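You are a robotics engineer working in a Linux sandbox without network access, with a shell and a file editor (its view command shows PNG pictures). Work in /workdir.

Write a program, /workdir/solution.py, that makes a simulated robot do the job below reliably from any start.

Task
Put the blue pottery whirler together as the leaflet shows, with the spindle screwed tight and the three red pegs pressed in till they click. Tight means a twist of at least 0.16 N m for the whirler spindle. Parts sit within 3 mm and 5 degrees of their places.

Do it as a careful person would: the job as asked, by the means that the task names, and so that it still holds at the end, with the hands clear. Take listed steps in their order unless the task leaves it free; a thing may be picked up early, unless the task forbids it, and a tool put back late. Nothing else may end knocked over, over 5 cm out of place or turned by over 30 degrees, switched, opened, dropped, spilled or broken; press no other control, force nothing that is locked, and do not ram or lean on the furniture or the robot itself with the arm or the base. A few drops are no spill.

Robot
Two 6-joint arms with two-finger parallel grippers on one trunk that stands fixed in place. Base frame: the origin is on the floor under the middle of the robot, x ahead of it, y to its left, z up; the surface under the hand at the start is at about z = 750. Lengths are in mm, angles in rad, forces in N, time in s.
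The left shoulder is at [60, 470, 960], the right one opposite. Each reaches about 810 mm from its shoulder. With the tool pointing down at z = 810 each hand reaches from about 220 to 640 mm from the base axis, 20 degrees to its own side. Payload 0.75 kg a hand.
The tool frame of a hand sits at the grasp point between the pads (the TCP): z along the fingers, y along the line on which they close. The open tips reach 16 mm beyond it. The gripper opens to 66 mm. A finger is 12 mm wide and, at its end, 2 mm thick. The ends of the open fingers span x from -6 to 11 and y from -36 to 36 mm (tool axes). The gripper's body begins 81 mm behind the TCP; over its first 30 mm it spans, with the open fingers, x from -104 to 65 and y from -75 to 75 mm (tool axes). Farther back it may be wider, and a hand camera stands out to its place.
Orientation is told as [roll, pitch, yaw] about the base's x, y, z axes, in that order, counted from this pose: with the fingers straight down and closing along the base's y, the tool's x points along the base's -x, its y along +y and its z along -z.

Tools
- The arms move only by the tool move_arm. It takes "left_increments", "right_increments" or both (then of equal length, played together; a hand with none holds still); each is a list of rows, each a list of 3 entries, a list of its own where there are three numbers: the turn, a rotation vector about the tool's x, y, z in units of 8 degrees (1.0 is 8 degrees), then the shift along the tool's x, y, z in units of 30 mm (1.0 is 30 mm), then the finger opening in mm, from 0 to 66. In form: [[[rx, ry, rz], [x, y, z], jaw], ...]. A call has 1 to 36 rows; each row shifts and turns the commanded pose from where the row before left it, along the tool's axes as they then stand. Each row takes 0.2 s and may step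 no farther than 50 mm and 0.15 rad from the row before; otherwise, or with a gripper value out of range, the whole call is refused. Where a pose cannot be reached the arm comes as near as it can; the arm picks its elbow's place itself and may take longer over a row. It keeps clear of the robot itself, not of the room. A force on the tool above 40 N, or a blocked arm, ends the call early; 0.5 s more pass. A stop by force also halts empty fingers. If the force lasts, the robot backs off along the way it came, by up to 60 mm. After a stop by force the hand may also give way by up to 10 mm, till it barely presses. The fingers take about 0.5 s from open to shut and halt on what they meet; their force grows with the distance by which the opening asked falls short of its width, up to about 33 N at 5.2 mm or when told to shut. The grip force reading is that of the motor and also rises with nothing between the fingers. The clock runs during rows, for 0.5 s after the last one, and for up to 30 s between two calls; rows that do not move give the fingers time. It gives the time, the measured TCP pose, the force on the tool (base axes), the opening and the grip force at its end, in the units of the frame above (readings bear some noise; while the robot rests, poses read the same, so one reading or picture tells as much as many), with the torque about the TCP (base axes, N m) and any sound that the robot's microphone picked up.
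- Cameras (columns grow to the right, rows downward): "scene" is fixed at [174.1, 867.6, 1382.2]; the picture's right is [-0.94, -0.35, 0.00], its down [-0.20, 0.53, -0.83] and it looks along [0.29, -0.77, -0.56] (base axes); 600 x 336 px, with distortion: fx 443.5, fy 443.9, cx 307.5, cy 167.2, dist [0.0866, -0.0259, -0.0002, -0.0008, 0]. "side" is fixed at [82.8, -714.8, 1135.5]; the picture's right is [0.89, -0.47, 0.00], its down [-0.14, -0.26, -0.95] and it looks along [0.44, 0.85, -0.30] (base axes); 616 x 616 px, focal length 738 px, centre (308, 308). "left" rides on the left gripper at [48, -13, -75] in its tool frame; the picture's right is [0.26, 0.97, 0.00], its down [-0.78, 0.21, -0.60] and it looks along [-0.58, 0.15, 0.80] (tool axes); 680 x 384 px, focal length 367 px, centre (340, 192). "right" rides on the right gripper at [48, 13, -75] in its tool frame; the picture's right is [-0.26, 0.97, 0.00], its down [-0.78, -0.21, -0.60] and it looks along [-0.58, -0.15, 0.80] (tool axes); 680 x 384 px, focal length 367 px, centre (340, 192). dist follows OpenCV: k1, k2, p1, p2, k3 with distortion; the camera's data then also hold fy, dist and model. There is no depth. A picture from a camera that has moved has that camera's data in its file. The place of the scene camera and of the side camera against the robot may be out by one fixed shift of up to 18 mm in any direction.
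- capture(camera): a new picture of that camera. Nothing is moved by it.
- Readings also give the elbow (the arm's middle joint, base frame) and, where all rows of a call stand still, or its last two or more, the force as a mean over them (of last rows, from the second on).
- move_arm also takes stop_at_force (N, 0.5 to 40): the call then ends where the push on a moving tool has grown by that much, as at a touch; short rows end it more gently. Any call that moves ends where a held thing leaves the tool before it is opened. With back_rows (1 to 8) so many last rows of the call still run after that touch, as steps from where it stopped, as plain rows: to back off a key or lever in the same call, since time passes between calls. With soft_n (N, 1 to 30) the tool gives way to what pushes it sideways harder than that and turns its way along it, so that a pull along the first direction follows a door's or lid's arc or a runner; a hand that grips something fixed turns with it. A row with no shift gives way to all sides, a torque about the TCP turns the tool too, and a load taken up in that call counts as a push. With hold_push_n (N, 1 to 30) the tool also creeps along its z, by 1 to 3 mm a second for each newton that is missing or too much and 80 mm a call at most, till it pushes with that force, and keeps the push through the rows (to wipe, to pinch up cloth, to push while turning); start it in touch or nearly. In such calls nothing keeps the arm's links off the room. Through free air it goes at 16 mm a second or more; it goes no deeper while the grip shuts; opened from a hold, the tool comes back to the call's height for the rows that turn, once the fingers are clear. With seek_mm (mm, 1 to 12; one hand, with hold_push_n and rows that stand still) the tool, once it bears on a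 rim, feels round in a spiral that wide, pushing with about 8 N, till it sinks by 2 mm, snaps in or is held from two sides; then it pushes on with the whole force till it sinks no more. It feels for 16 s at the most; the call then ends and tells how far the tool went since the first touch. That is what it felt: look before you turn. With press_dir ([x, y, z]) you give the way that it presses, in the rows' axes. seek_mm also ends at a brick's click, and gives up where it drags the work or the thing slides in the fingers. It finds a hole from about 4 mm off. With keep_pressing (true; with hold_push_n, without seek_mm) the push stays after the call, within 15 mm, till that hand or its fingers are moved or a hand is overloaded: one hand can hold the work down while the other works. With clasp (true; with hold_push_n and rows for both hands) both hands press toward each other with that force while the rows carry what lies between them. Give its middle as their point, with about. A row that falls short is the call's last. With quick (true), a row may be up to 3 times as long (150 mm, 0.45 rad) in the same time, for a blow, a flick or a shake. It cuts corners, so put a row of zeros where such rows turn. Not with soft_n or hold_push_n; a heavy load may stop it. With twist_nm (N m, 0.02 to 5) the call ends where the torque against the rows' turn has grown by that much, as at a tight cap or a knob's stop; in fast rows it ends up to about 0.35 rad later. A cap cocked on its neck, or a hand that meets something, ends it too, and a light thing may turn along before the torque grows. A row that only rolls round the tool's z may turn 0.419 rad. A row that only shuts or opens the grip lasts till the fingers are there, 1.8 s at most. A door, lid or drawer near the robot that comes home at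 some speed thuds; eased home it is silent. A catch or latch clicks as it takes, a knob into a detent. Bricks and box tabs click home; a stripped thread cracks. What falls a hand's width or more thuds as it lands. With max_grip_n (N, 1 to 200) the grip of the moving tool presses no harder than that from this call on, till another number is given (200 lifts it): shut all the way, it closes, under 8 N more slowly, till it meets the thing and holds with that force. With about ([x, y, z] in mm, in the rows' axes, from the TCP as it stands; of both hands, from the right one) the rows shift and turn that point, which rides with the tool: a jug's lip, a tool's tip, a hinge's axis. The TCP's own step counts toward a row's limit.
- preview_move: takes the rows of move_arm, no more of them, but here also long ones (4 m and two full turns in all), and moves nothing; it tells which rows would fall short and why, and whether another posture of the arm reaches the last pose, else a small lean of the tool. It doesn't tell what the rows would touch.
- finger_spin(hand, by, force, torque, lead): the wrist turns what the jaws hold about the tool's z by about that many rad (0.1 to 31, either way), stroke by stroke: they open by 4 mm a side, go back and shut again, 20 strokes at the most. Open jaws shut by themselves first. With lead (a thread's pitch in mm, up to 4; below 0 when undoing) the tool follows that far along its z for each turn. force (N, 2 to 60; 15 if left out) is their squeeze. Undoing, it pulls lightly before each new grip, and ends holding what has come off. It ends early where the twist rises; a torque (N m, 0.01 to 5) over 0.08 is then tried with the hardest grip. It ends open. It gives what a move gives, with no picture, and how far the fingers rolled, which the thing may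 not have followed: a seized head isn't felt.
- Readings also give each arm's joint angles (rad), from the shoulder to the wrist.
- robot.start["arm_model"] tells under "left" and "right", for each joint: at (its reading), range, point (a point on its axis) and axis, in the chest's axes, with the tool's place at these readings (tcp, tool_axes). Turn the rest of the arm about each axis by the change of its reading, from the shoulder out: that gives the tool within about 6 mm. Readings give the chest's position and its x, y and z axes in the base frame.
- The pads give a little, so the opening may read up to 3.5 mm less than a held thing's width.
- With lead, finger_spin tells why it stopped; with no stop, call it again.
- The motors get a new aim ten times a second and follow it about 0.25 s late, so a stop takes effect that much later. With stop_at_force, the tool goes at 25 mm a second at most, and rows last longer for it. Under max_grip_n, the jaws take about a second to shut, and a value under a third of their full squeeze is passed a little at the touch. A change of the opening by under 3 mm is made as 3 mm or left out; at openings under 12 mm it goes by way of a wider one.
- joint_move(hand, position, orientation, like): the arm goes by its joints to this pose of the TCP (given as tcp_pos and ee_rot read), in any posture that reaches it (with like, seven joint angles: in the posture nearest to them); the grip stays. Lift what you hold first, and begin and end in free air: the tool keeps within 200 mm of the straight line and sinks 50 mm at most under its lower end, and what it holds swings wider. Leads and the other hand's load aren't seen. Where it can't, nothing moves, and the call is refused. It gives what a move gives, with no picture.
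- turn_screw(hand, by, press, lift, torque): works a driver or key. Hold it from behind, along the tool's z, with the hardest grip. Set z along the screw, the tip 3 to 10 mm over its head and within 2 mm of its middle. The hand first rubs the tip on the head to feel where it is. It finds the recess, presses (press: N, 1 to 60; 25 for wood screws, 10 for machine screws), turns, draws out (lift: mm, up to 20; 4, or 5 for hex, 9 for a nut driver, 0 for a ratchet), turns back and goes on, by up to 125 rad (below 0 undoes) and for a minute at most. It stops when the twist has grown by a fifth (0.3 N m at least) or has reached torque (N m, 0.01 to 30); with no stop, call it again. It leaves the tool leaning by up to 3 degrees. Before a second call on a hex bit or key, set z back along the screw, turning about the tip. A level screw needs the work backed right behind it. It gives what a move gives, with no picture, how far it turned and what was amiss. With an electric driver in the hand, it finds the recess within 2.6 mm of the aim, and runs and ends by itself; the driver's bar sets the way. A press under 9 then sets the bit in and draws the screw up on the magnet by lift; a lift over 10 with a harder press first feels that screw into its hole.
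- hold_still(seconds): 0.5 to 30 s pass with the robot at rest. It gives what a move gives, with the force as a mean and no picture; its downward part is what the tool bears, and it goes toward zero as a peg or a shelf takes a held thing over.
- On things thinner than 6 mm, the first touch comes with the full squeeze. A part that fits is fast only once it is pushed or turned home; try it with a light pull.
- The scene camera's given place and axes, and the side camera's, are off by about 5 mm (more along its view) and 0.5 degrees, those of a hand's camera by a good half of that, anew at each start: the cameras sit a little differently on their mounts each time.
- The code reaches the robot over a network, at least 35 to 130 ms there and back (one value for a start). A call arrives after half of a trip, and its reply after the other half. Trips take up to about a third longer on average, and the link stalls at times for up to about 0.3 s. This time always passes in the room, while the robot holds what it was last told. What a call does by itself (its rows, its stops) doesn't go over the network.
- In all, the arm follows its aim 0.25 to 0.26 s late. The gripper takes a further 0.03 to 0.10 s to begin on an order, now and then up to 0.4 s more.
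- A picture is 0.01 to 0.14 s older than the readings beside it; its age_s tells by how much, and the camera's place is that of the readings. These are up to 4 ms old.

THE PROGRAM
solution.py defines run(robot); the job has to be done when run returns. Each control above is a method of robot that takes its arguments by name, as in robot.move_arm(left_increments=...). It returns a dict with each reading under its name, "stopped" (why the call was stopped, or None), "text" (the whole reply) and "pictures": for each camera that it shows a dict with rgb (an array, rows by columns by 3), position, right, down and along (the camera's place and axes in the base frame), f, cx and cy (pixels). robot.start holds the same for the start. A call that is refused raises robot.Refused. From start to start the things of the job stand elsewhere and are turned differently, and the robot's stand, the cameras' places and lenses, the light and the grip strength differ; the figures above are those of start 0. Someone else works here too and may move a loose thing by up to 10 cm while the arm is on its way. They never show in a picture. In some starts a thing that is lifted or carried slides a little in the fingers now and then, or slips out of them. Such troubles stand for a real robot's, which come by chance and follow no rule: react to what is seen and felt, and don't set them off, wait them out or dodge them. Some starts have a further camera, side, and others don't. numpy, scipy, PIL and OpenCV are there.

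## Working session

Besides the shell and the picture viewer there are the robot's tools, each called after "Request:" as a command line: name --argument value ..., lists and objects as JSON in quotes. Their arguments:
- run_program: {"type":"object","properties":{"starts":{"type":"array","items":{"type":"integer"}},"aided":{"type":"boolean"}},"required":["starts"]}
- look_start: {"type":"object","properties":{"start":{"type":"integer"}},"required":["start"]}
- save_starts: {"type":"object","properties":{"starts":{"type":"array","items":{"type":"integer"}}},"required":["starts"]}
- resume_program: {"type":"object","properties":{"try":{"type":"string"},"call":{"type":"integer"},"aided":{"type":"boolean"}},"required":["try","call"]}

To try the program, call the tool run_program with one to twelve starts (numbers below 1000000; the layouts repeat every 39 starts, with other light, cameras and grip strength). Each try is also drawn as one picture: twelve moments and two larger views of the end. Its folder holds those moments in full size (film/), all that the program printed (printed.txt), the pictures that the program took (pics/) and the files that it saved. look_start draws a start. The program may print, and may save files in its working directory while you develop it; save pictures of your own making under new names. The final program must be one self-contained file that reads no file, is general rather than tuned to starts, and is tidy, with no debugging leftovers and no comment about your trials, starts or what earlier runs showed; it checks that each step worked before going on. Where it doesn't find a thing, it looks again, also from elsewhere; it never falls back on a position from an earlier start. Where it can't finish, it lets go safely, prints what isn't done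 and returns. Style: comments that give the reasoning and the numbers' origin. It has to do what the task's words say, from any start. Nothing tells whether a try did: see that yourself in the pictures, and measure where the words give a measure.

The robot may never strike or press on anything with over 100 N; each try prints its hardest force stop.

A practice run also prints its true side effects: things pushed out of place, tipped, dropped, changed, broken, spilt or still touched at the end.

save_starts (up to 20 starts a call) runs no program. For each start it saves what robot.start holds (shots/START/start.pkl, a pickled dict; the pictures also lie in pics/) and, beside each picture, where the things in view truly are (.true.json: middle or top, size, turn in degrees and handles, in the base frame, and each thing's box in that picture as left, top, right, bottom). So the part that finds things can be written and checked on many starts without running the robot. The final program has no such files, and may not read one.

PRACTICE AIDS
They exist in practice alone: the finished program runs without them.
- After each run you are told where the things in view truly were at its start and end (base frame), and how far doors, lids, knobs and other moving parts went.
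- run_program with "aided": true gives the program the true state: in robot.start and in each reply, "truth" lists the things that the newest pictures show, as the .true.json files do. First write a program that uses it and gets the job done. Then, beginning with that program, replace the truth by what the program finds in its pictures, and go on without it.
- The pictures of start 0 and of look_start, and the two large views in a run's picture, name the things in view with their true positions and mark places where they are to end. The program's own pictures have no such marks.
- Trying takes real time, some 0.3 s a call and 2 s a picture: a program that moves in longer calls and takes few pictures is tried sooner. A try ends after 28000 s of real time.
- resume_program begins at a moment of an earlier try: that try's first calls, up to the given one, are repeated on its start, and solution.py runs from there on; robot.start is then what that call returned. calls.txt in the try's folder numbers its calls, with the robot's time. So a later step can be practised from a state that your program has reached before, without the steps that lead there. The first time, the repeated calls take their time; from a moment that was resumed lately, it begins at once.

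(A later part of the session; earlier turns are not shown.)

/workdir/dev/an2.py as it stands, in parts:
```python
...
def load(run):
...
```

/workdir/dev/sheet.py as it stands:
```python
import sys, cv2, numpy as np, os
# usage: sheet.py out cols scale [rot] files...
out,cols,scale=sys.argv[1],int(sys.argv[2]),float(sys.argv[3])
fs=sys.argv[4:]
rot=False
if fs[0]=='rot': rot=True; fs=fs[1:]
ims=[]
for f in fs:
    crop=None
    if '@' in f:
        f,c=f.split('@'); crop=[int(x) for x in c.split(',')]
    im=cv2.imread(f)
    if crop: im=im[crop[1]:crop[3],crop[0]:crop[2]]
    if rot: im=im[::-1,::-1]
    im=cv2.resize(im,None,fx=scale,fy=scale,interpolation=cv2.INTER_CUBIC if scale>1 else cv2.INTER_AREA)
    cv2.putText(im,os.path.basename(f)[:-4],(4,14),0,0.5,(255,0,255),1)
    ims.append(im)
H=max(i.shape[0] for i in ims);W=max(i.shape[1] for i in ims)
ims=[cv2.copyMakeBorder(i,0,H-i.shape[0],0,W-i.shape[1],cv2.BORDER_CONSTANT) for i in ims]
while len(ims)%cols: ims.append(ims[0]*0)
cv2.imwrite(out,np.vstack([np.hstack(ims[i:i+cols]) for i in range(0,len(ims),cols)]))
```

View /workdir/start0/pics/000_scene.png

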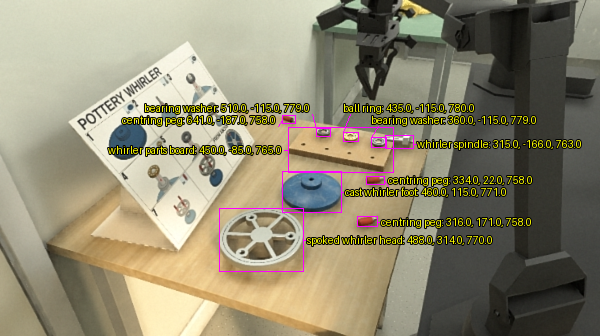

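```bash
cd /workdir; ls runs; ls runs/004_start0/pics | head -20; python3 dev/sheet.py /tmp/a.png 3 0.8 runs/004_start0/pics/00{1,5,9}_*.png runs/004_start0/pics/0{20,30,40,50,60,70}_*.png; cat dev/an4.py; cat dev/geo5.py | head -30; cat shots/0/pics/*scene.true.json | head -80
```

```text
003_start0
004_start0
004_start5
005_start0
006_start0
000_left.json
000_left.png
000_right.json
000_right.png
000_scene.json
000_scene.png
000_side.json
000_side.png
004_left.json
004_left.png
006_left.json
006_left.png
009_left.json
009_left.png
013_left.json
013_left.png
017_left.json
017_left.png
020_left.json
020_left.png
from an2 import *
from scipy.optimize import least_squares
# gauge fixed by the truth: foot and head places
GG={'004_start0':([461.17,110.7,750.7],[491.97,309.97],[460,115,750],[488,314]),'004_start5':([411.6,63.73,750.5],[456.1,298.7],[410,65,750],[454,300])}
for run,(f,h,ft,ht) in GG.items():
    D,s=load(run);V=pickle.load(open(f'views_{run}.pkl','rb'))
    a=np.arctan2(*(np.array(ht)-ft[:2])[::-1])-np.arctan2(*(np.array(h)-f[:2])[::-1]);G=rz(a)
    for hand in SIGN:
        I=[i for i,d in enumerate(D) if d['h']==hand]
        Q=np.array([D[i]['q'] for i in I]);C=np.array([G@(V[i]['C']-f)+ft for i in I]);Rc=np.array([G@V[i]['R'] for i in I])
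        sg=SIGN[hand]
        RZ=lambda a:Rot.from_rotvec(np.outer(a,[0,0,1])).as_matrix();RY=lambda a:Rot.from_rotvec(np.outer(a,[0,1,0])).as_matrix()
        for name,sig in (('base',np.r_[[2]*6,[3]*3,[.4]*3,[5]*3,[1,1,1e-3],[1e-3]*2]),('links',np.r_[[2]*6,[3]*3,[.4]*3,[1e-3]*6,[3]*2]),('both',np.r_[[2]*6,[3]*3,[.4]*3,[5]*3,[1,1,1e-3],[3]*2]),('none',np.r_[[2]*6,[3]*3,[.4]*3,[1e-3]*8])):
            def res(u):
                x=u*sig;q=Q+x[:6]/57.3
                A=Rot.from_rotvec(x[15:18]/57.3).as_matrix()@RZ(sg*q[:,0]);B=A@RY(q[:,1]+q[:,2])
                w=SHOULDER[hand]+x[12:15]+A@RY(q[:,1]+BEND)@[0,0,UPPER+x[18]]+B@[0,0,FORE+x[19]]
                R=B@RZ(sg*q[:,3])@RY(q[:,4])@RZ(sg*q[:,5])
                c=w+R@(CAM_AT[hand]+x[6:9]+[0,0,TOOL]);M=R@Rot.from_rotvec(x[9:12]/57.3).as_matrix()@CAM_AXES[hand]
                return np.r_[np.c_[(c-C)*4,Rot.from_matrix(M@Rc.transpose(0,2,1)).as_rotvec()*57.3*20].ravel(),u]
            o=least_squares(res,np.zeros(20),loss='soft_l1');x=o.x*sig
            print(run[-1],hand[0],name,round(o.cost),'off',x[:6],'cam',x[6:12],'base',x[12:17],'links',x[18:])
from geo4 import *
def head(ro,ri,z0,z1,rh,w,zs,rb,db,hole,zb):
    P=[Piece([(ri,z0),(ro,z0),(ro,z1-1),(ro-1,z1),(ri,z1)]),Piece(solid((rh,0),(rh,z1)))]
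    for k in range(6):
        R=rz(k*np.pi/3)[:2,:2];L=((57-9 if k%2==0 else 66.5)-20)/2
        P.append(Piece(solid((1,zs),(1,z1)),np.array([[L,-w],[L,w],[-L,w],[-L,-w]])@R.T,R@[20+L,0]))
        if k%2==0: P.append(Piece([(hole,zb),(rb,zb),(rb,z1),(hole,z1)],None,R@[db,0]))
    return Shape(*P)
g=[80,66,26,40,21,3.7,30,10.5,56,5,26];p=np.array([488,314,750.]);V=VV['head'];sh=head(*g);out=[]
for a in np.radians(np.arange(0,120,3)):
    R=rz(a);sc=0
    for v in V[:4]:
        i=sh.seen((v.pos-p)@R);sc+=np.minimum(v.edges(p+sh.edges[i,0]@R.T,sh.edges[i,1]@R.T,2)[2],50).mean()
    out.append((sc,a))
a=max(out)[1];print(np.degrees(a))
CEN['head']=35
im=geofit(head,g,p,rz(a),V,[3,3,.01,.01,.01,5],'head',90,reach=(4,3,3,2,2,1.5,1.5),gs=1,show=(0,1,3))
def ortho(v,z,x0,x1,y0,y1,s):
    A=np.array([[1/s,0,x0],[0,-1/s,y1],[0,0,z]])-np.outer(v.pos,[0,0,1])
    H=np.array([[v.f,0,v.c[0]],[0,v.f,v.c[1]],[0,0,1]])@v.axes.T@A
    return cv2.warpPerspective(v.rgb[...,::-1],H,(int((x1-x0)*s),int((y1-y0)*s)),flags=cv2.INTER_CUBIC|cv2.WARP_INVERSE_MAP)
b=np.hstack([ortho(v,768,315,585,-160,-10,2) for v in VV['board'][:2]])
def box(a,b,z): return Shape(Piece(solid((1,0),(1,z)),[[a,-b],[a,b],[-a,b],[-a,-b]],step=6))
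geofit(box,[125,60,18],np.array([450,-85,750.]),np.eye(3),VV['board'],[3,3,.01,.01,.01,2],'board',140,show=(0,))
c=np.hstack([crop(v,p+rz(a+k*2.094)@[56,0,40],16,270) for v,k in ((V[0],0),(V[1],1),(V[3],0),(V[3],1))])
cv2.imwrite('/tmp/s1.png',np.vstack([im,b,c]))
import pickle
for i in (0,1,30):
    s=pickle.load(open(f'../shots/{i}/start.pkl','rb'))
sc=log[-1]['c']['pictures']['scene'];cv2.imwrite('/tmp/s2.png',sc['rgb'][...,::-1])
{"time_s": 0.0, "things": [{"name": "bearing washer", "centre": [360.0, -115.0, 779.0], "size": [38.0, 38.0, 7.0], "yaw": 90.0, "tilt": 0, "foot_top_z": [776.0, 783.0], "box": [371, 137, 386, 147]}, {"name": "ball ring", "centre": [435.0, -115.0, 780.0], "size": [38.0, 38.0, 8.0], "yaw": 90.0, "tilt": 0, "foot_top_z": [776.0, 784.0], "box": [343, 132, 358, 141]}, {"name": "bearing washer", "centre": [510.0, -115.0, 779.0], "size": [38.0, 38.0, 7.0], "yaw": 90.0, "tilt": 0, "foot_top_z": [776.0, 783.0], "box": [316, 128, 330, 136]}, {"name": "spoked whirler head", "centre": [488.0, 314.0, 770.0], "size": [160.0, 160.0, 40.0], "yaw": -133.0, "tilt": 0, "foot_top_z": [750.0, 790.0], "box": [219, 208, 303, 271]}, {"name": "whirler spindle", "centre": [315.0, -166.0, 763.0], "size": [35.0, 30.0, 74.0], "yaw": 85.0, "tilt": 98, "foot_top_z": [743.0, 783.0], "box": [385, 135, 413, 148]}, {"name": "centring peg", "centre": [334.0, 22.0, 758.0], "size": [16.0, 16.0, 42.0], "yaw": -149.0, "tilt": 90, "foot_top_z": [750.0, 766.0], "box": [366, 176, 384, 184]}, {"name": "centring peg", "centre": [316.0, 171.0, 758.0], "size": [16.0, 16.0, 42.0], "yaw": -140.0, "tilt": 90, "foot_top_z": [750.0, 766.0], "box": [357, 216, 377, 226]}, {"name": "centring peg", "centre": [641.0, -187.0, 758.0], "size": [16.0, 16.0, 42.0], "yaw": 162.0, "tilt": 90, "foot_top_z":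 [750.0, 766.0], "box": [282, 115, 295, 123]}, {"name": "whirler parts board", "centre": [450.0, -85.0, 765.0], "size": [120.0, 250.0, 31.0], "yaw": -90.0, "tilt": 0, "foot_top_z": [750.0, 781.0], "box": [288, 127, 393, 172]}, {"name": "cast whirler foot", "centre": [460.0, 115.0, 771.0], "size": [136.0, 136.0, 42.0], "yaw": -90.0, "tilt": 0, "foot_top_z": [750.0, 792.0], "box": [282, 171, 341, 212]}]}[ WARN:0@0.014] global loadsave.cpp:275 findDecoder imread_('runs/004_start0/pics/001_*.png'): can't open/read file: check file path/integrity
Traceback (most recent call last):
  File "/workdir/dev/sheet.py", line 15, in <module>
    im=cv2.resize(im,None,fx=scale,fy=scale,interpolation=cv2.INTER_CUBIC if scale>1 else cv2.INTER_AREA)
cv2.error: OpenCV(4.12.0) /io/opencv/modules/imgproc/src/resize.cpp:4208: error: (-215:Assertion failed) !ssize.empty() in function 'resize'
```

```bash
cd /workdir; cat dev/e4.py; cat dev/an2.py | head -50; ls shots/1/pics
```

```text
import pickle
def run(robot):
    rng=np.random.default_rng(2)
    r=robot.start
    log=[]
    body=np.array([[x,y,z] for x in(-104,65) for y in(-75,75) for z in(-81,-130)]+[[0,36,16],[0,-36,16]],float)
    def safe(h,q):
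        p,R=fk(h,q); B=p+body@R.T
        return B[:,2].min()>812 and np.all(B[:,0]<620+0.5*(B[:,2]-750)) and np.all((B[:,0]>225)|(B[:,2]>900))
    cmd={h:ik(h,*pose(r,h))[0] for h in SIGN}
    def go(h,q,jaw=66):
        rows=rows_joint(h,cmd[h],q,jaw)
        while rows:
            r=robot.move_arm(**{h+'_increments':rows[:36]}); rows=rows[36:]
            if r['stopped']: print('STOP',r['stopped'])
        cmd[h]=q
        return r
    park={'left':ik('left',np.array([300,450,1050.]),DOWN)[0],'right':ik('right',np.array([300,-450,1050.]),DOWN)[0]}
    go('right',park['right'])
    for h,T in (('left',[('peg',[316,171,758],7,0),('head',[488,314,790],7,50)]),('right',[('spindle',[315,-166,763],9,10),('washer',[360,-115,780],5,0),('ring',[435,-115,780],4,0),('board',[450,-85,770],4,140)])):
      for name,tgt,N,extra in T:
        n=0;tries=0
        while n<N:
            tries+=1
            tilt=rng.uniform(0,0.9); az=rng.uniform(-np.pi,np.pi)
            R=Rot.from_rotvec(tilt*np.array([np.cos(az),np.sin(az),0])).as_matrix()@rz(rng.uniform(-np.pi,np.pi))@DOWN
            look=R@unit([-0.38,0.13*(1 if h=='left' else -1),0.91])
            if n%2==0 and look[2]<-0.7 and not extra>100: continue
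            if look[2]>-0.4: continue
            p=np.array(tgt)-look*(rng.uniform(135,160+tries/200)+extra)-R@CAM_AT[h]
            qs=[q for q in ik(h,p,R) if q[4]>0.3 and q[2]>0.5 and abs(q[3])<1.3]
            if not qs: continue
            q=qs[0]
            if not safe(h,q) or not all(safe(h,cmd[h]+(q-cmd[h])*t) for t in np.linspace(0.1,1,12)): continue
            r=go(h,q)
            c=robot.capture(camera=h)
            log.append(dict(hand=h,name=name,r=r,c=c))
            n+=1;tries=0
      p,R=fk(h,cmd[h]); q=cmd[h].copy();q[1]-=0.35;go(h,q)
      go(h,park[h])
    # gripper seen by the other hand
    go('right',ik('right',np.array([380,-110,1000.]),rx(1.0)@rz(np.pi/2)@DOWN)[0])
    for yaw,jaw in((0,66),(0,20),(np.pi/2,66),(-np.pi/2,66),(-np.pi/2,20)):
        r=go('left',ik('left',np.array([380,140,960.]),rz(yaw)@DOWN)[0],jaw)
        log.append(dict(hand='right',name='gripper',r=r,c=robot.capture(camera='right'),side=robot.capture(camera='side')))
    go('right',park['right']);go('left',park['left'])
    log.append(dict(hand='scene',name='scene',r=r,c=robot.capture(camera='scene')))
    pickle.dump(log,open('log.pkl','wb'))
    # is the foot loose? grip the boss and lift / drag
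    go('left',ik('left',np.array([460,115,900.]),DOWN)[0])
    r=go('left',ik('left',np.array([460,115,830.]),DOWN)[0]);print(r['left_tcp_pos'],r['left_contact_force'])
    r=go('left',ik('left',np.array([460,115,796.]),DOWN)[0]);print(r['left_tcp_pos'],r['left_contact_force'])
    r=robot.move_arm(left_increments=[[[0,0,0],[0,0,0],0]]*4);print(r['left_tcp_pos'],r['left_contact_force'],r['left_width'],r['left_gripper_force'])
    for z in range(806,880,10):
        r=go('left',ik('left',np.array([460,115,z]),DOWN)[0],0);print(z,r['left_tcp_pos'],r['left_contact_force'],r['left_width'],r['stopped'],[t for t in r['truth'] if 'foot' in t['name']])
from kin import *
import pickle,sys
from scipy.optimize import least_squares
np.set_printoptions(precision=2,suppress=True,linewidth=200)
def axes(hand,q):
    s=SIGN[hand];S=SHOULDER[hand]
    A=rz(s*q[0]); B=A@ry(q[1]+q[2]); el=S+A@ry(q[1]+BEND)@[0,0,UPPER]; w=el+B@[0,0,FORE]
    Cc=B@rz(s*q[3]); D=Cc@ry(q[4])
    return np.array([S,S,el,w,w,w]),np.array([[0,0,s],A[:,1],A[:,1],s*B[:,2],Cc[:,1],s*D[:,2]]),el,w
def gtorque(hand,q):
    P,A,el,w=axes(hand,q);p,R=fk(hand,q);S=SHOULDER[hand]
    ms=[(1,0.8,(S+el)/2),(2,0.7,(el+w)/2),(5,0.75,p+R@[-8,0,-115])]
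    t=np.zeros(6)
    for last,m,c in ms:
        for j in range(last+1): t[j]+=A[j]@np.cross(c-P[j],[0,0,-9.81*m])/1000
    return t
def load(run):
    log=[e for e in pickle.load(open(f'../runs/{run}/log.pkl','rb')) if e['c']]
    s=pickle.load(open(f'sfm_{run}.pkl','rb'))
    D=[]
    for i,e in enumerate(log):
        h=e['hand'];R=s['R0'][i]@CAM_AXES[h].T;p=s['C0'][i]-R@CAM_AT[h];q0=joints(e['r'],h)
        q=min(ik(h,p,R) or [q0],key=lambda x:np.abs(x-q0).sum())
        D.append(dict(h=h,q=q,p=p,R=R,mp=R.T@(s['C0'][i]-p),mR=R.T@s['R0'][i],C=s['C'][i],Rc=s['R'][i],tau=gtorque(h,q),dir=np.sign(e['cmd']-e['q0']),dq=e['cmd']-e['q0']))
    return D,s
if __name__=='__main__':
  for run in ('004_start0','004_start5'):
    D,s=load(run)
    for model in ('mount','off','off+g','off+g+b','off+g+b+s'):
        def res(x):
            G=Rot.from_rotvec(x[:3]/57.3).as_matrix();out=[]
            for d in D:
                k=x[7:43] if d['h']=='left' else x[43:]
                dq=np.zeros(6)
                if 'off' in model: dq=dq+k[6:12]
                if '+g' in model: dq=dq+k[12:18]*d['tau']
                if '+b' in model: dq=dq+k[18:24]*d['dir']
                if '+s' in model: dq=dq+k[24:30]*np.tanh(d['tau']/0.05)+k[30:36]*d['q']
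                p,R=fk(d['h'],d['q']+dq/57.3)
                c=p+R@(d['mp']+k[:3]);Rc=R@Rot.from_rotvec(k[3:6]/57.3).as_matrix()@d['mR']
                o=np.array([450,100,770])
                out.append(np.r_[G@(d['C']-o)*(1+x[6]/100)+o+x[3:6]-c,Rot.from_matrix(G@d['Rc']@Rc.T).as_rotvec()*57.3*3])
            return np.r_[np.ravel(out),x*0.1]
        o=least_squares(res,np.zeros(79),loss='soft_l1',max_nfev=8)
        r=o.fun[:-79].reshape(-1,6)/[1,1,1,3,3,3]
        print(run,model,'rms',r.std(0),'gauge',o.x[:7])
        if model in('off+g','off+g+b+s'): print(o.x[7:].reshape(2,6,6).transpose(1,0,2).reshape(6,12))
000_left.json
000_left.png
000_left.true.json
000_right.json
000_right.png
000_right.true.json
000_scene.json
000_scene.png
000_scene.true.json
000_side.json
000_side.png
000_side.true.json
```

```bash
cd /workdir; F=$(ls runs/004_start0/pics/*_left.png | sed -n '2p;6p;12p;20p;28p;36p'); G=$(ls runs/006_start0/pics/*_right.png | sed -n '2p;4p;11p;16p;20p;22p'); python3 dev/sheet.py /tmp/a.png 3 0.8 $F $G; cat > /tmp/lay.py <<'E'
import json,numpy as np
for s in range(39):
    T={}
    for c in ('scene','side','left','right'):
        try: t=json.load(open(f'/workdir/shots/{s}/pics/000_{c}.true.json'))['things']
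        except: continue
        for x in t: T[(x['name'],tuple(x['centre']))]=x
    g=lambda n:[(int(k[1][0]),int(k[1][1])) for k in T if n in k[0]]
    print(s,'F',*g('foot'),'H',*g('head'),'B',*g('board'),'S',*g('spindle'),'P',*g('peg'))
E
python3 /tmp/lay.py
```

```text
0 F (460, 115) H (488, 314) B (450, -85) S (315, -166) P (334, 22) (316, 171) (641, -187)
1 F (510, -35) H (570, 175) B (535, -266) S (455, -194) P (630, -47) (397, 42) (330, -200)
2 F (460, 115) H (451, 317) B (450, -85) S (326, 122) P (501, -187) (567, 13) (317, 45)
3 F (460, 65) H (417, 245) B (395, -150) S (318, 9) P (461, -38) (336, 114) (610, 31)
4 F (460, 115) H (390, 314) B (388, -116) S (541, 257) P (615, -169) (565, 81) (510, 12)
5 F (410, 65) H (454, 300) B (449, -139) S (548, 40) P (517, 144) (494, 43) (332, -210)
6 F (460, 65) H (431, 266) B (403, -99) S (423, -209) P (574, 130) (572, -191) (297, 80)
7 F (460, 115) H (460, 312) B (430, -103) S (369, 10) P (333, 69) (574, 95) (560, 37)
8 F (510, 65) H (600, 268) B (500, -135) S (383, 7) P (614, -9) (335, -180) (464, 260)
9 F (410, 15) H (461, 224) B (400, -185) S (360, -107) P (452, -99) (585, -212) (464, -272)
10 F (460, 115) H (496, 313) B (489, -74) S (354, 46) P (563, 75) (604, 46) (301, -107)
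11 F (460, 115) H (423, 315) B (510, -53) S (342, 112) P (306, -8) (312, -118) (612, 97)
12 F (460, 115) H (407, 323) B (450, -85) S (572, -160) P (382, 7) (416, -179) (282, -120)
13 F (460, 115) H (438, 304) B (487, -47) S (304, 157) P (640, -145) (281, 46) (594, 64)
14 F (460, 115) H (423, 322) B (417, -127) S (317, 70) P (572, 77) (514, -22) (609, -87)
15 F (410, 65) H (435, 280) B (419, -97) S (558, -33) P (404, -250) (303, 129) (306, -201)
16 F (460, 115) H (543, 302) B (421, -99) S (560, -149) P (342, 86) (577, 117) (363, 247)
17 F (460, 115) H (457, 331) B (431, -91) S (588, 164) P (300, -203) (389, 3) (287, 146)
18 F (460, 115) H (484, 308) B (484, -115) S (321, -22) P (342, 152) (294, -145) (528, 6)
19 F (460, 115) H (413, 309) B (450, -85) S (342, 36) P (623, -127) (345, 153) (399, 7)
20 F (460, 115) H (446, 320) B (424, -92) S (300, 51) P (341, 164) (559, 57) (550, -192)
21 F (460, 15) H (511, 205) B (450, -185) S (587, -276) P (348, -66) (293, -221) (611, -194)
22 F (460, 115) H (347, 348) B (450, -85) S (597, 179) P (375, -169) (477, 13) (582, 233)
23 F (460, 115) H (351, 288) B (436, -124) S (599, 82) P (604, -160) (539, 1) (324, 48)
24 F (460, 115) H (423, 320) B (440, -67) S (659, -173) P (566, 134) (299, 171) (446, -159)
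25 F (460, 115) H (487, 296) B (450, -85) S (630, -115) P (277, 7) (579, 16) (287, -127)
26 F (410, -35) H (459, 155) B (417, -247) S (487, -147) P (288, -135) (275, 42) (548, -1)
27 F (460, 215) H (518, 413) B (450, 15) S (512, -86) P (363, 102) (607, 143) (326, 264)
28 F (410, 65) H (459, 277) B (402, -134) S (258, -124) P (427, -229) (570, -133) (300, -23)
29 F (460, 65) H (384, 268) B (451, -139) S (560, -51) P (285, 56) (615, -105) (592, 7)
30 F (410, 65) H (371, 257) B (399, -95) S (443, -216) P (231, -207) (611, -187) (255, 127)
31 F (460, 115) H (440, 311) B (495, -121) S (599, 8) P (300, 157) (315, 82) (336, -17)
32 F (510, 15) H (547, 211) B (446, -194) S (371, -48) P (530, -294) (436, -297) (377, 64)
33 F (460, 115) H (446, 295) B (450, -85) S (430, -201) P (586, 63) (401, 9) (328, 163)
34 F (460, 165) H (504, 359) B (441, -52) S (579, 151) P (347, 145) (347, 89) (346, 302)
35 F (460, 115) H (430, 314) B (478, -110) S (616, -122) P (615, 81) (341, 138) (587, 28)
36 F (460, 215) H (475, 443) B (425, 12) S (439, 86) P (626, -22) (602, 85) (336, -95)
37 F (460, 115) H (380, 317) B (407, -117) S (598, 152) P (593, -14) (404, -11) (559, 296)
38 F (460, -35) H (404, 158) B (460, -232) S (602, -193) P (330, -24) (564, 65) (333, -130)
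```

View /tmp/a.png

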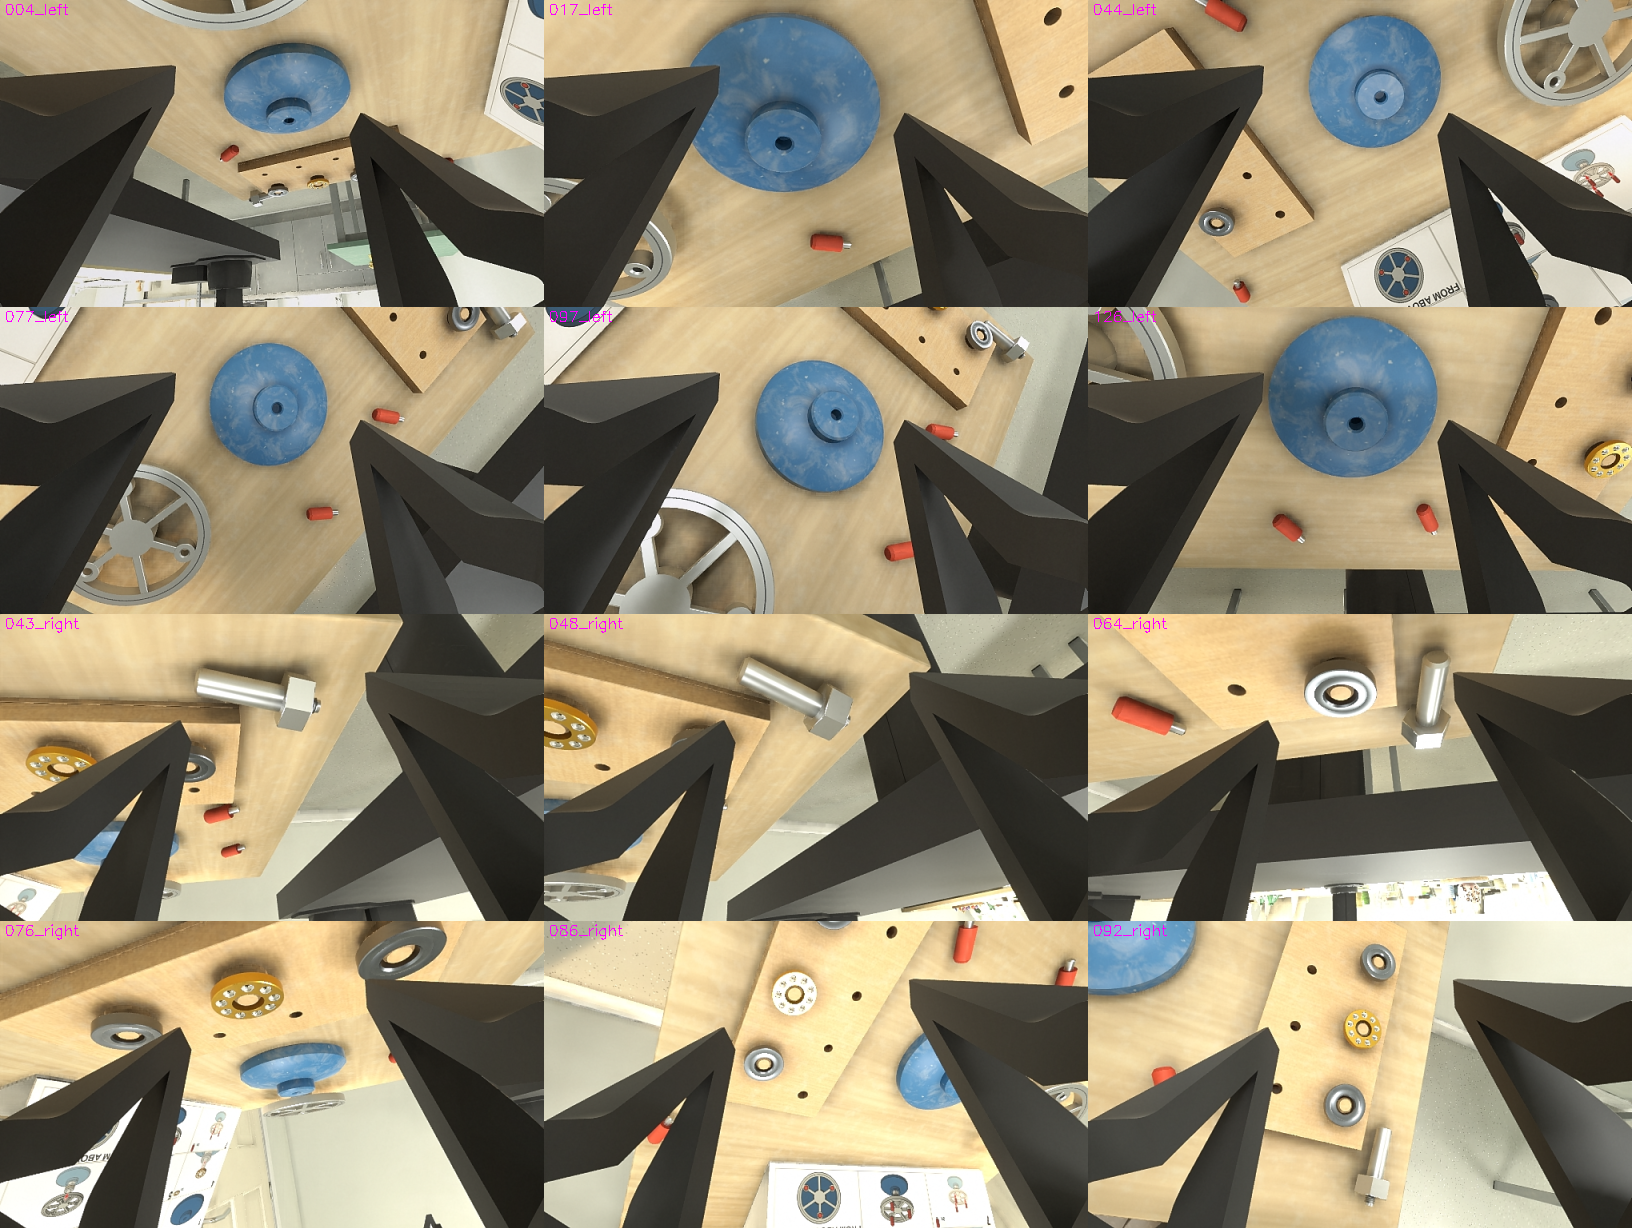

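```bash
mkdir -p /workdir/src && cd /workdir/src && cat > p0_base.py <<'E'
"""Put the pottery whirler together as its leaflet shows.

Order of the leaflet: foot, spindle (screwed in), washer, ball ring, washer,
head, three pegs (pressed in).

The arms are soft and their readings are degrees off, so the program first
calibrates each arm and its camera by looking at the foot from several sides.
Parts are found by fitting the edges of their models to the hand cameras'
pictures: on the table before each grip, in the fingers before each fitting,
and on the whirler afterwards. Lengths are in mm, angles in rad, forces in N.
A pose is a 4 x 4 matrix in the base frame; most helpers take stacks of them.
"""
import itertools

import cv2
import numpy as np
from numpy.linalg import inv, norm
from scipy.spatial.transform import Rotation

X, Y, Z = np.eye(3)
DEG = np.pi / 180
TABLE = 750.0  # The task's table height; calibration makes it exact by definition.


class Trouble(Exception):
    """A step did not work out; the caller looks again and retries, or gives up."""


# ------------------------------------------------------------------ geometry

def unit(v):
    return v / np.maximum(norm(v, axis=-1, keepdims=True), 1e-12)


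def shift(v):
    v = np.asarray(v, float)
    pose = np.tile(np.eye(4), v.shape[:-1] + (1, 1))
    pose[..., :3, 3] = v
    return pose


def turn(axis, angle=1.0):
    vector = np.asarray(axis, float) * np.asarray(angle, float)[..., None]
    pose = shift(np.zeros(vector.shape))
    matrices = Rotation.from_rotvec(vector.reshape(-1, 3)).as_matrix()
    pose[..., :3, :3] = matrices.reshape(vector.shape + (3,))
    return pose


def frame(axes, origin):
    """The pose whose axes are nearest to the given (rounded) columns."""
    u, _, vt = np.linalg.svd(axes)
    pose = shift(origin)
    pose[:3, :3] = u @ vt
    return pose


def spot(pose):
    return pose[..., :3, 3]


def carry(pose, points):
    return points @ np.swapaxes(pose[..., :3, :3], -1, -2) + pose[..., None, :3, 3]


def nudge(pose, step):
    """Shift a pose by step[:3] and turn it about its origin by step[3:] (base axes)."""
    moved = turn(step[..., 3:]) @ pose
    moved[..., :3, 3] = spot(pose) + step[..., :3]
    return moved


def between(start, end):
    """The step with which nudge takes start to end."""
    matrices = end[..., :3, :3] @ np.swapaxes(start[..., :3, :3], -1, -2)
    vector = Rotation.from_matrix(matrices.reshape(-1, 3, 3)).as_rotvec()
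    return np.concatenate([spot(end) - spot(start), vector.reshape(matrices.shape[:-1])], -1)


def lean(pose):
    """The angle between a pose's z and the vertical."""
    return np.arccos(np.clip(pose[..., 2, 2], -1, 1))


def apart(a, b):
    """The level distance between points."""
    return norm((a - b)[..., :2], axis=-1)


def grid(*axes):
    return np.stack(np.meshgrid(*axes, indexing='ij'), -1).reshape(-1, len(axes)).astype(float)


def spread(reach, step):
    """Evenly spaced values from -reach to reach, 0 among them."""
    count = int(reach / step + 1e-6)
    return np.arange(-count, count + 1) * step


def around(count):
    return np.arange(count) * 2 * np.pi / count


def circle(radius, height, count):
    angles = around(count)
    return np.c_[radius * np.cos(angles), radius * np.sin(angles), np.full(count, float(height))]


E
cat > p1_kin.py <<'E'
# ---------------------------------------------------------------- kinematics

# Link lengths, the upper arm's built-in bend and the ranges are those of
# robot.start["arm_model"]. The elbow is kept from stretching and the wrist from
# straightening, because near those singular postures the arm does not follow well.
UPPER_ARM, BEND, FOREARM, HAND = 305.85, 0.196, 300.0, 199.7
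LOWEST = np.array([-1.7, -1.6, 0.55, -2.7, 0.28, -2.95])
HIGHEST = np.array([1.7, 1.17, 2.7, 2.7, 2.05, 2.95])
FINGERS_DOWN = turn(Y, np.pi)

# How far an arm may be from its model: joint zeros (the task speaks of 2 to 6
# degrees in all), the camera on its mount (half of 5 mm and 0.5 degrees, with a
# reserve), and the shoulder against the table.
ERROR_SIZES = np.r_[[1.5 * DEG] * 6, [3.0] * 3, [0.3 * DEG] * 3, 1.0, 1.0, 3.0, [0.2 * DEG] * 2, 1e-5]


class Chain:
    """One arm's geometry: as the robot reckons it, and as calibration finds it."""

    def __init__(self, name):
        self.side = s = {'left': -1.0, 'right': 1.0}[name]
        self.shoulder = shift([60, -470 * s, 960])
        # The camera's place on the gripper, as given in the task.
        axes = [[-0.256 * s, 0.9667, 0], [-0.7756, -0.2054 * s, -0.597], [-0.577, -0.1528 * s, 0.8023]]
        self.mount = frame(np.transpose(axes), [48.2, 12.8 * s, -74.7])
        self.error = np.zeros(len(ERROR_SIZES))

    def links(self, q):
        """Elbow, wrist and tool, from the shoulder."""
        upper = turn(Z, self.side * q[..., 0]) @ turn(Y, q[..., 1] + BEND)
        elbow = upper @ shift(Z * UPPER_ARM) @ turn(Y, q[..., 2] - BEND)
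        wrist = elbow @ shift(Z * FOREARM) @ turn(Z, self.side * q[..., 3])
        tool = wrist @ turn(Y, q[..., 4]) @ turn(Z, self.side * q[..., 5]) @ shift(Z * HAND)
        return elbow, wrist, tool

    def angles(self, tool):
        """The inverse of links (elbow up, wrist bent forward), and whether it reaches."""
        wrist = spot(tool) - HAND * tool[..., :3, 2]
        cosine = ((wrist ** 2).sum(-1) - UPPER_ARM ** 2 - FOREARM ** 2) / (2 * UPPER_ARM * FOREARM)
        fold = np.arccos(np.clip(cosine, -1, 1))
        waist = np.arctan2(wrist[..., 1], wrist[..., 0])
        pitch = (np.arctan2(norm(wrist[..., :2], axis=-1), wrist[..., 2])
                 - np.arctan2(FOREARM * np.sin(fold), UPPER_ARM + FOREARM * np.cos(fold)))
        rest = turn(Y, -pitch - fold) @ turn(Z, -waist) @ tool
        return np.stack([self.side * waist, pitch - BEND, fold + BEND,
                         self.side * np.arctan2(rest[..., 1, 2], rest[..., 0, 2]), lean(rest),
                         self.side * np.arctan2(rest[..., 2, 1], -rest[..., 2, 0])], -1)

    def told(self, q):
        """The tool pose that the robot would report at these joint readings."""
        return self.shoulder @ self.links(q)[2]

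    def untold(self, pose):
        return self.angles(inv(self.shoulder) @ pose)

    def base(self, error=None):
        return nudge(self.shoulder, (self.error if error is None else error)[12:])

    def tool(self, q, error=None):
        """Where the tool truly is at these joint readings."""
        error = self.error if error is None else error
        return self.base(error) @ self.links(q + error[:6])[2]

    def lens(self, error=None):
        """The camera in the tool's frame."""
        return nudge(self.mount, (self.error if error is None else error)[6:12])

    def camera(self, q, error=None):
        return self.tool(q, error) @ self.lens(error)

    def solve(self, tool):
        """The joint readings at which the tool truly has this pose."""
        return self.angles(inv(self.base()) @ tool) - self.error[:6]

    def leeway(self, q):
        """How far inside the allowed ranges a posture lies; below 0 it is out."""
        room = np.minimum(q - LOWEST, HIGHEST - q).min(-1)
        return np.where(q[..., 2] + self.error[2] > BEND + 0.2, room, -1.0)


E
cat > p2_shapes.py <<'E'
# -------------------------------------------------------------- part models

class Piece:
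    """A convex (radius, height) profile, turned about z or swept along an outline."""

    def __init__(self, profile, outline=None, at=(0, 0), step=3.0):
        self.profile = np.array(profile, float)
        self.at = np.r_[at, 0.0]
        self.round = outline is None
        if self.round:
            count = 72 if self.profile[:, 0].max() > 30 else 32
            # Slightly enlarged, so that the polygon's sides straddle the circle.
            outline = circle(1 + (np.pi / count) ** 2 / 2.5, 0, count)[:, :2]
        outline = np.array(outline, float)
        sides = np.roll(outline, -1, 0) - outline
        self.walls = unit(np.c_[sides[:, 1], -sides[:, 0]])
        self.widths = (self.walls * outline).sum(1)
        runs = np.roll(self.profile, -1, 0) - self.profile
        faces = unit(np.c_[runs[:, 1], -runs[:, 0]])
        real = self.profile[:, 0] + np.roll(self.profile[:, 0], -1) > 0  # The axis is no face.
        self.faces, self.levels = faces[real], (faces * self.profile).sum(1)[real]
        corners = np.array([np.c_[outline * r, np.full(len(outline), z)] for r, z in self.profile])
        normals = unit(np.array([np.c_[self.walls * a, np.full(len(outline), b)] for a, b in faces]))
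        edges = []  # Point, direction, and the normals of the two faces that meet there.
        for i, j in np.ndindex(corners.shape[:2]):
            start = corners[i, j]
            for end, other in ((corners[i, (j + 1) % len(outline)], normals[i - 1, j]),
                               (corners[(i + 1) % len(corners), j], normals[i, j - 1])):
                length = norm(end - start)
                if length > 0.3 and normals[i, j] @ other < 0.99999 and norm((start + end)[:2]) > 0.2:
                    count = max(1, int(length / step + 0.43))
                    edges += [(self.at + start + (end - start) * (k + 0.5) / count,
                               (end - start) / length, normals[i, j], other) for k in range(count)]
        self.edges = np.array(edges)

    def distance(self, points):
        """At most the distance to the surface; below 0 inside."""
        points = points - self.at
        if self.round:
            radius = np.hypot(points[..., 0], points[..., 1])
        else:
            radius = (points[..., :2] @ self.walls.T - self.widths).max(-1) + 1
        return (np.stack([radius, points[..., 2]], -1) @ self.faces.T - self.levels).max(-1)


def rod(*profile, **options):
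    """A piece without a bore, from the outer points of its profile."""
    return Piece([(0, profile[0][1]), *profile, (0, profile[-1][1])], **options)


def block(half_x, half_y, bottom, top, angle=0.0, **options):
    corners = np.array([[1, -1], [1, 1], [-1, 1], [-1, -1]]) * [half_x, half_y]
    return rod((1, bottom), (1, top), outline=corners @ turn(Z, angle)[:2, :2].T, **options)


def drawn_circle(radius, height, at=(0, 0)):
    """Edges for a circle that shows on a top face, such as the dark of a hole."""
    count = int(np.clip(3 * radius, 12, 48))
    points, up = circle(radius, height, count), np.tile(Z, (count, 1))
    return np.stack([points + np.r_[at, 0], unit(np.cross(up, points)), up, -up], 1)


class Shape:
    """A part's model: its edges for the cameras, its body for keeping clear.

    marks are points on it that show its colour. rests lists how it can lie on
    a flat top (the pose over the touched point, for heading 0); headings is how
    many different headings the search tries.
    """

    def __init__(self, name, pieces, colour=None, marks=(), drawn=(), rests=(np.eye(4),), headings=(0.0,)):
        self.name, self.pieces, self.colour = name, pieces, colour
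        self.marks, self.rests, self.headings = np.array(marks, float), np.array(rests), np.array(headings)
        edges = list(drawn)
        for piece in pieces:
            bare = np.ones(len(piece.edges), bool)
            for other in pieces:
                if other is not piece:
                    bare &= other.distance(piece.edges[:, 0]) > 0.05
            edges.append(piece.edges[bare])
        self.edges = np.vstack(edges)
        # Creases of under 60 degrees are too faint to count on, except as outlines.
        self.sharp = (self.edges[:, 2] * self.edges[:, 3]).sum(1) < 0.52
        self.low, self.high = self.edges[:, 0].min(0), self.edges[:, 0].max(0)
        self.radius = norm(self.edges[:, 0], axis=1).max()

    def distance(self, points):
        return np.min([piece.distance(points) for piece in self.pieces], 0)

    def seen(self, pose, eye):
        """Points and directions (own frame) of the edges that show from eye."""
        points, along, first, second = self.edges.transpose(1, 0, 2)
        rays = unit(carry(inv(pose), eye[None]) - points)
        a, b = (first * rays).sum(1) > 0, (second * rays).sum(1) > 0
        shows = np.flatnonzero((a != b) | (a & self.sharp))
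        probes = points[shows, None] + rays[shows, None] * np.geomspace(1, 70, 12)[:, None]
        shows = shows[(self.distance(probes) > -0.15).all(1)]
        return points[shows], along[shows]


def lying(height, rise=0.0):
    """A pin-like part on its side, its top end toward +x and raised by the angle rise."""
    return shift(Z * height) @ turn(Y, np.pi / 2 - rise)


# The parts' dimensions were measured in close pictures of them. Foot, head, rings
# and board have their origin in the middle of their underside; spindle and peg
# have it half way along, with z toward the end that is up in the whirler.
FOOT_TOP, FOOT_BOSS = 42.0, 24.0
SPINDLE_TIP, HEX_BOTTOM, HEX_TOP, SPINDLE_TOP = -37.0, -28.0, -12.0, 37.0
PEG_TIP, PEG_SHOULDER, PEG_TOP = -21.0, -10.2, 21.0
HEAD_TOP, HUB, RING_RADIUS = 40.0, 21.0, 19.0
BOSSES = circle(56, HEAD_TOP, 3)
BOARD_TOP, POST_TOP = 16.0, 26.0
POSTS = np.array([[x, -30, POST_TOP] for x in (-90, -15, 60)], float)

FOOT = Shape(
    'foot',
    [rod((68, 0), (68, 13.3), (61, 19.7), (50, 23.6), (36, 26.4), (24, 28.3)),
     Piece([(6.7, 27), (FOOT_BOSS, 27), (FOOT_BOSS, 39.5), (21.8, FOOT_TOP), (6.7, FOOT_TOP)])],
    'blue', np.r_[circle(58, 21, 10), circle(36, 27, 6)], [drawn_circle(5.24, 39.5)])
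# The spindle lies on a flat of its hexagon. Its shaft rests on the same top
# (8 degrees down), on the board's edge (12 degrees up), or its hexagon on the board.
SPINDLE = Shape(
    'spindle',
    [rod((1, HEX_BOTTOM), (1, HEX_TOP), outline=carry(turn(Z, np.pi / 6), circle(17.32, 0, 6))[:, :2]),
     rod((8, HEX_TOP - 0.5), (8, 35.5), (6.5, SPINDLE_TOP)),
     rod((4.6, SPINDLE_TIP), (4.6, HEX_BOTTOM + 0.5))],
    'grey', np.outer([0, -22, -16, -8, 8, 16, 24, 32], Z),
    rests=[lying(13.3, -8 * DEG), lying(21, 12 * DEG)], headings=around(36))
PEG = Shape(
    'peg',
    [rod((8, PEG_SHOULDER), (8, 18.3), (5.3, PEG_TOP)), rod((3, PEG_TIP), (4, -20), (4, PEG_SHOULDER + 0.5))],
    'red', np.outer([3, -7, -2, 8, 13, 18], Z), rests=[lying(8)], headings=around(24))
WASHER = Shape('washer', [Piece([(8.6, 0), (RING_RADIUS, 0), (RING_RADIUS, 7), (8.6, 7)])],
               'grey', circle(14, 7, 10))
# The ball ring's cage is 5.3 thick; its balls stand out to 8.
BALL_RING = Shape('ball ring', [Piece([(8.4, 1.35), (RING_RADIUS, 1.35), (RING_RADIUS, 6.65), (8.4, 6.65)])],
                  'brass', circle(17.5, 6.65, 10))
THICKNESS = {WASHER: 7.0, BALL_RING: 8.0}
HEAD = Shape(
    'head',
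    [Piece([(66, 26), (80, 26), (80, HEAD_TOP), (66, HEAD_TOP)]), rod((HUB, 0), (HUB, HEAD_TOP))]
    + [block(23.5, 3.65, 30, HEAD_TOP, angle, at=middle[:2], step=5)
       for angle, middle in zip(around(6), circle(43, 0, 6)) if middle[:2] @ BOSSES[:, :2].T @ BOSSES[:, :2] @ middle[:2] > 0
       and apart(middle, BOSSES).min() > 20]
    + [block(14, 3.65, 30, HEAD_TOP, angle, at=middle[:2], step=5)
       for angle, middle in zip(around(3), circle(33.5, 0, 3))]
    + [Piece([(4.8, 26), (11, 26), (11, HEAD_TOP), (4.8, HEAD_TOP)], at=boss[:2]) for boss in BOSSES],
    'grey', np.r_[[HEAD_TOP * Z], circle(14, HEAD_TOP, 3), circle(70, HEAD_TOP, 12)], headings=around(60)[:20])
BOARD = Shape(
    'board', [block(125, 60, 0, BOARD_TOP, step=8)],
    drawn=[drawn_circle(r, BOARD_TOP, (x, 30)) for x, r in ((-90, 4.6), (-30, 4.6), (30, 4.6), (95, 5.3))],
    headings=around(120))


E
python3 - <<'E'
import re
s=open('/workdir/src/p2_shapes.py').read()
old=s[s.index("    + [block(23.5"):s.index("    + [block(14,")]
s=s.replace(old,"    + [block(23.5, 3.65, 30, HEAD_TOP, angle, at=middle[:2], step=5)\n       for angle, middle in zip(around(3), -circle(43, 0, 3))]\n")
open('/workdir/src/p2_shapes.py','w').write(s)
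E
cd /workdir; cat src/p0_base.py src/p1_kin.py src/p2_shapes.py > /tmp/lib.py; cat > /tmp/t.py <<'E'
import time;t=time.time()
exec(open('/tmp/lib.py').read())
print(time.time()-t)
c=Chain('left');q=np.array([0.922,0.375,1.154,0,1.635,0.918]);print(c.told(q).round(3),c.untold(c.told(q)))
for s in (FOOT,SPINDLE,PEG,WASHER,HEAD,BOARD):
    t=time.time();P,T=s.seen(np.eye(4),np.array([100,50,300.]));print(s.name,len(s.edges),len(P),time.time()-t,s.low,s.high)
E
OMP_NUM_THREADS=1 python3 /tmp/t.py; python3 - <<'E'
import pickle,numpy as np
s=pickle.load(open('/workdir/shots/0/start.pkl','rb'))
print(s.keys());print({k:v for k,v in s['pictures']['scene'].items() if k!='rgb'});print({k:v for k,v in s['pictures']['left'].items() if k!='rgb'})
V=pickle.load(open('/workdir/dev/views_004_start0.pkl','rb'));print(V[0].keys())
E
```

```text
0.9563336372375488
[[-1.000000e+00  4.000000e-03 -1.400000e-02  3.382880e+02]
 [ 4.000000e-03  1.000000e+00  1.800000e-02  1.030140e+02]
 [ 1.400000e-02  1.800000e-02 -1.000000e+00  1.030216e+03]
 [ 0.000000e+00  0.000000e+00  0.000000e+00  1.000000e+00]] [ 9.22000000e-01  3.75000000e-01  1.15400000e+00 -1.79815644e-17
  1.63500000e+00  9.18000000e-01]
foot 2479 245 0.0022094249725341797 [-68.05178496 -68.05178496   0.        ] [68.05178496 68.05178496 42.        ]
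spindle 838 105 0.0020151138305664062 [-14.99955999 -17.32       -37.        ] [14.99955999 17.32       37.        ]
peg 608 59 0.0007946491241455078 [ -8.03084251  -8.03084251 -21.        ] [ 8.03084251  8.03084251 21.        ]
washer 256 100 0.0004925727844238281 [-19.07325097 -19.07325097   0.        ] [19.07325097 19.07325097  7.        ]
head 3044 847 0.022496938705444336 [-80.06092348 -80.06092348   0.        ] [80.06092348 80.06092348 40.        ]
board 246 146 0.0007548332214355469 [-125.  -60.    0.] [125.  60.  16.]
dict_keys(['stopped', 'text', 'clock', 'left_tcp_pos', 'left_ee_rot', 'left_contact_force', 'left_torque', 'left_width', 'left_gripper_force', 'left_joint angles', 'left_elbow', 'right_tcp_pos', 'right_ee_rot', 'right_contact_force', 'right_torque', 'right_width', 'right_gripper_force', 'right_joint angles', 'right_elbow', 'chest position', 'chest axes', 'pictures', 'arm_model'])
{'position': array([ 174.1,  867.6, 1382.2]), 'right': array([-0.9354, -0.3535,  0.    ]), 'down': array([-0.199 ,  0.5266, -0.8265]), 'along': array([ 0.2922, -0.7731, -0.563 ]), 'f': 443.5, 'cx': 307.5, 'cy': 167.2, 'fy': 443.9, 'dist': array([ 0.0866, -0.0259, -0.0002, -0.0008,  0.    ]), 'model': 'radial', 'age_s': 0.035}
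{'position': array([ 291.3,   89.3, 1105. ]), 'right': array([-0.2531,  0.9673,  0.0209]), 'down': array([0.784 , 0.1924, 0.5901]), 'along': array([ 0.5668,  0.1657, -0.8071]), 'f': 367.4, 'cx': 340.0, 'cy': 192.0, 'age_s': 0.028}
dict_keys(['hand', 'rgb', 'C', 'R', 'pic'])
```

```bash
cd /workdir; F=""; for s in 1 2 3 4 6 7 8 9 10 11 12 13 14 15 16 17 18 19 20 21; do F="$F shots/$s/pics/000_left.png"; done; python3 dev/sheet.py /tmp/a.png 4 0.6 $F
```

```text
(no output)
```

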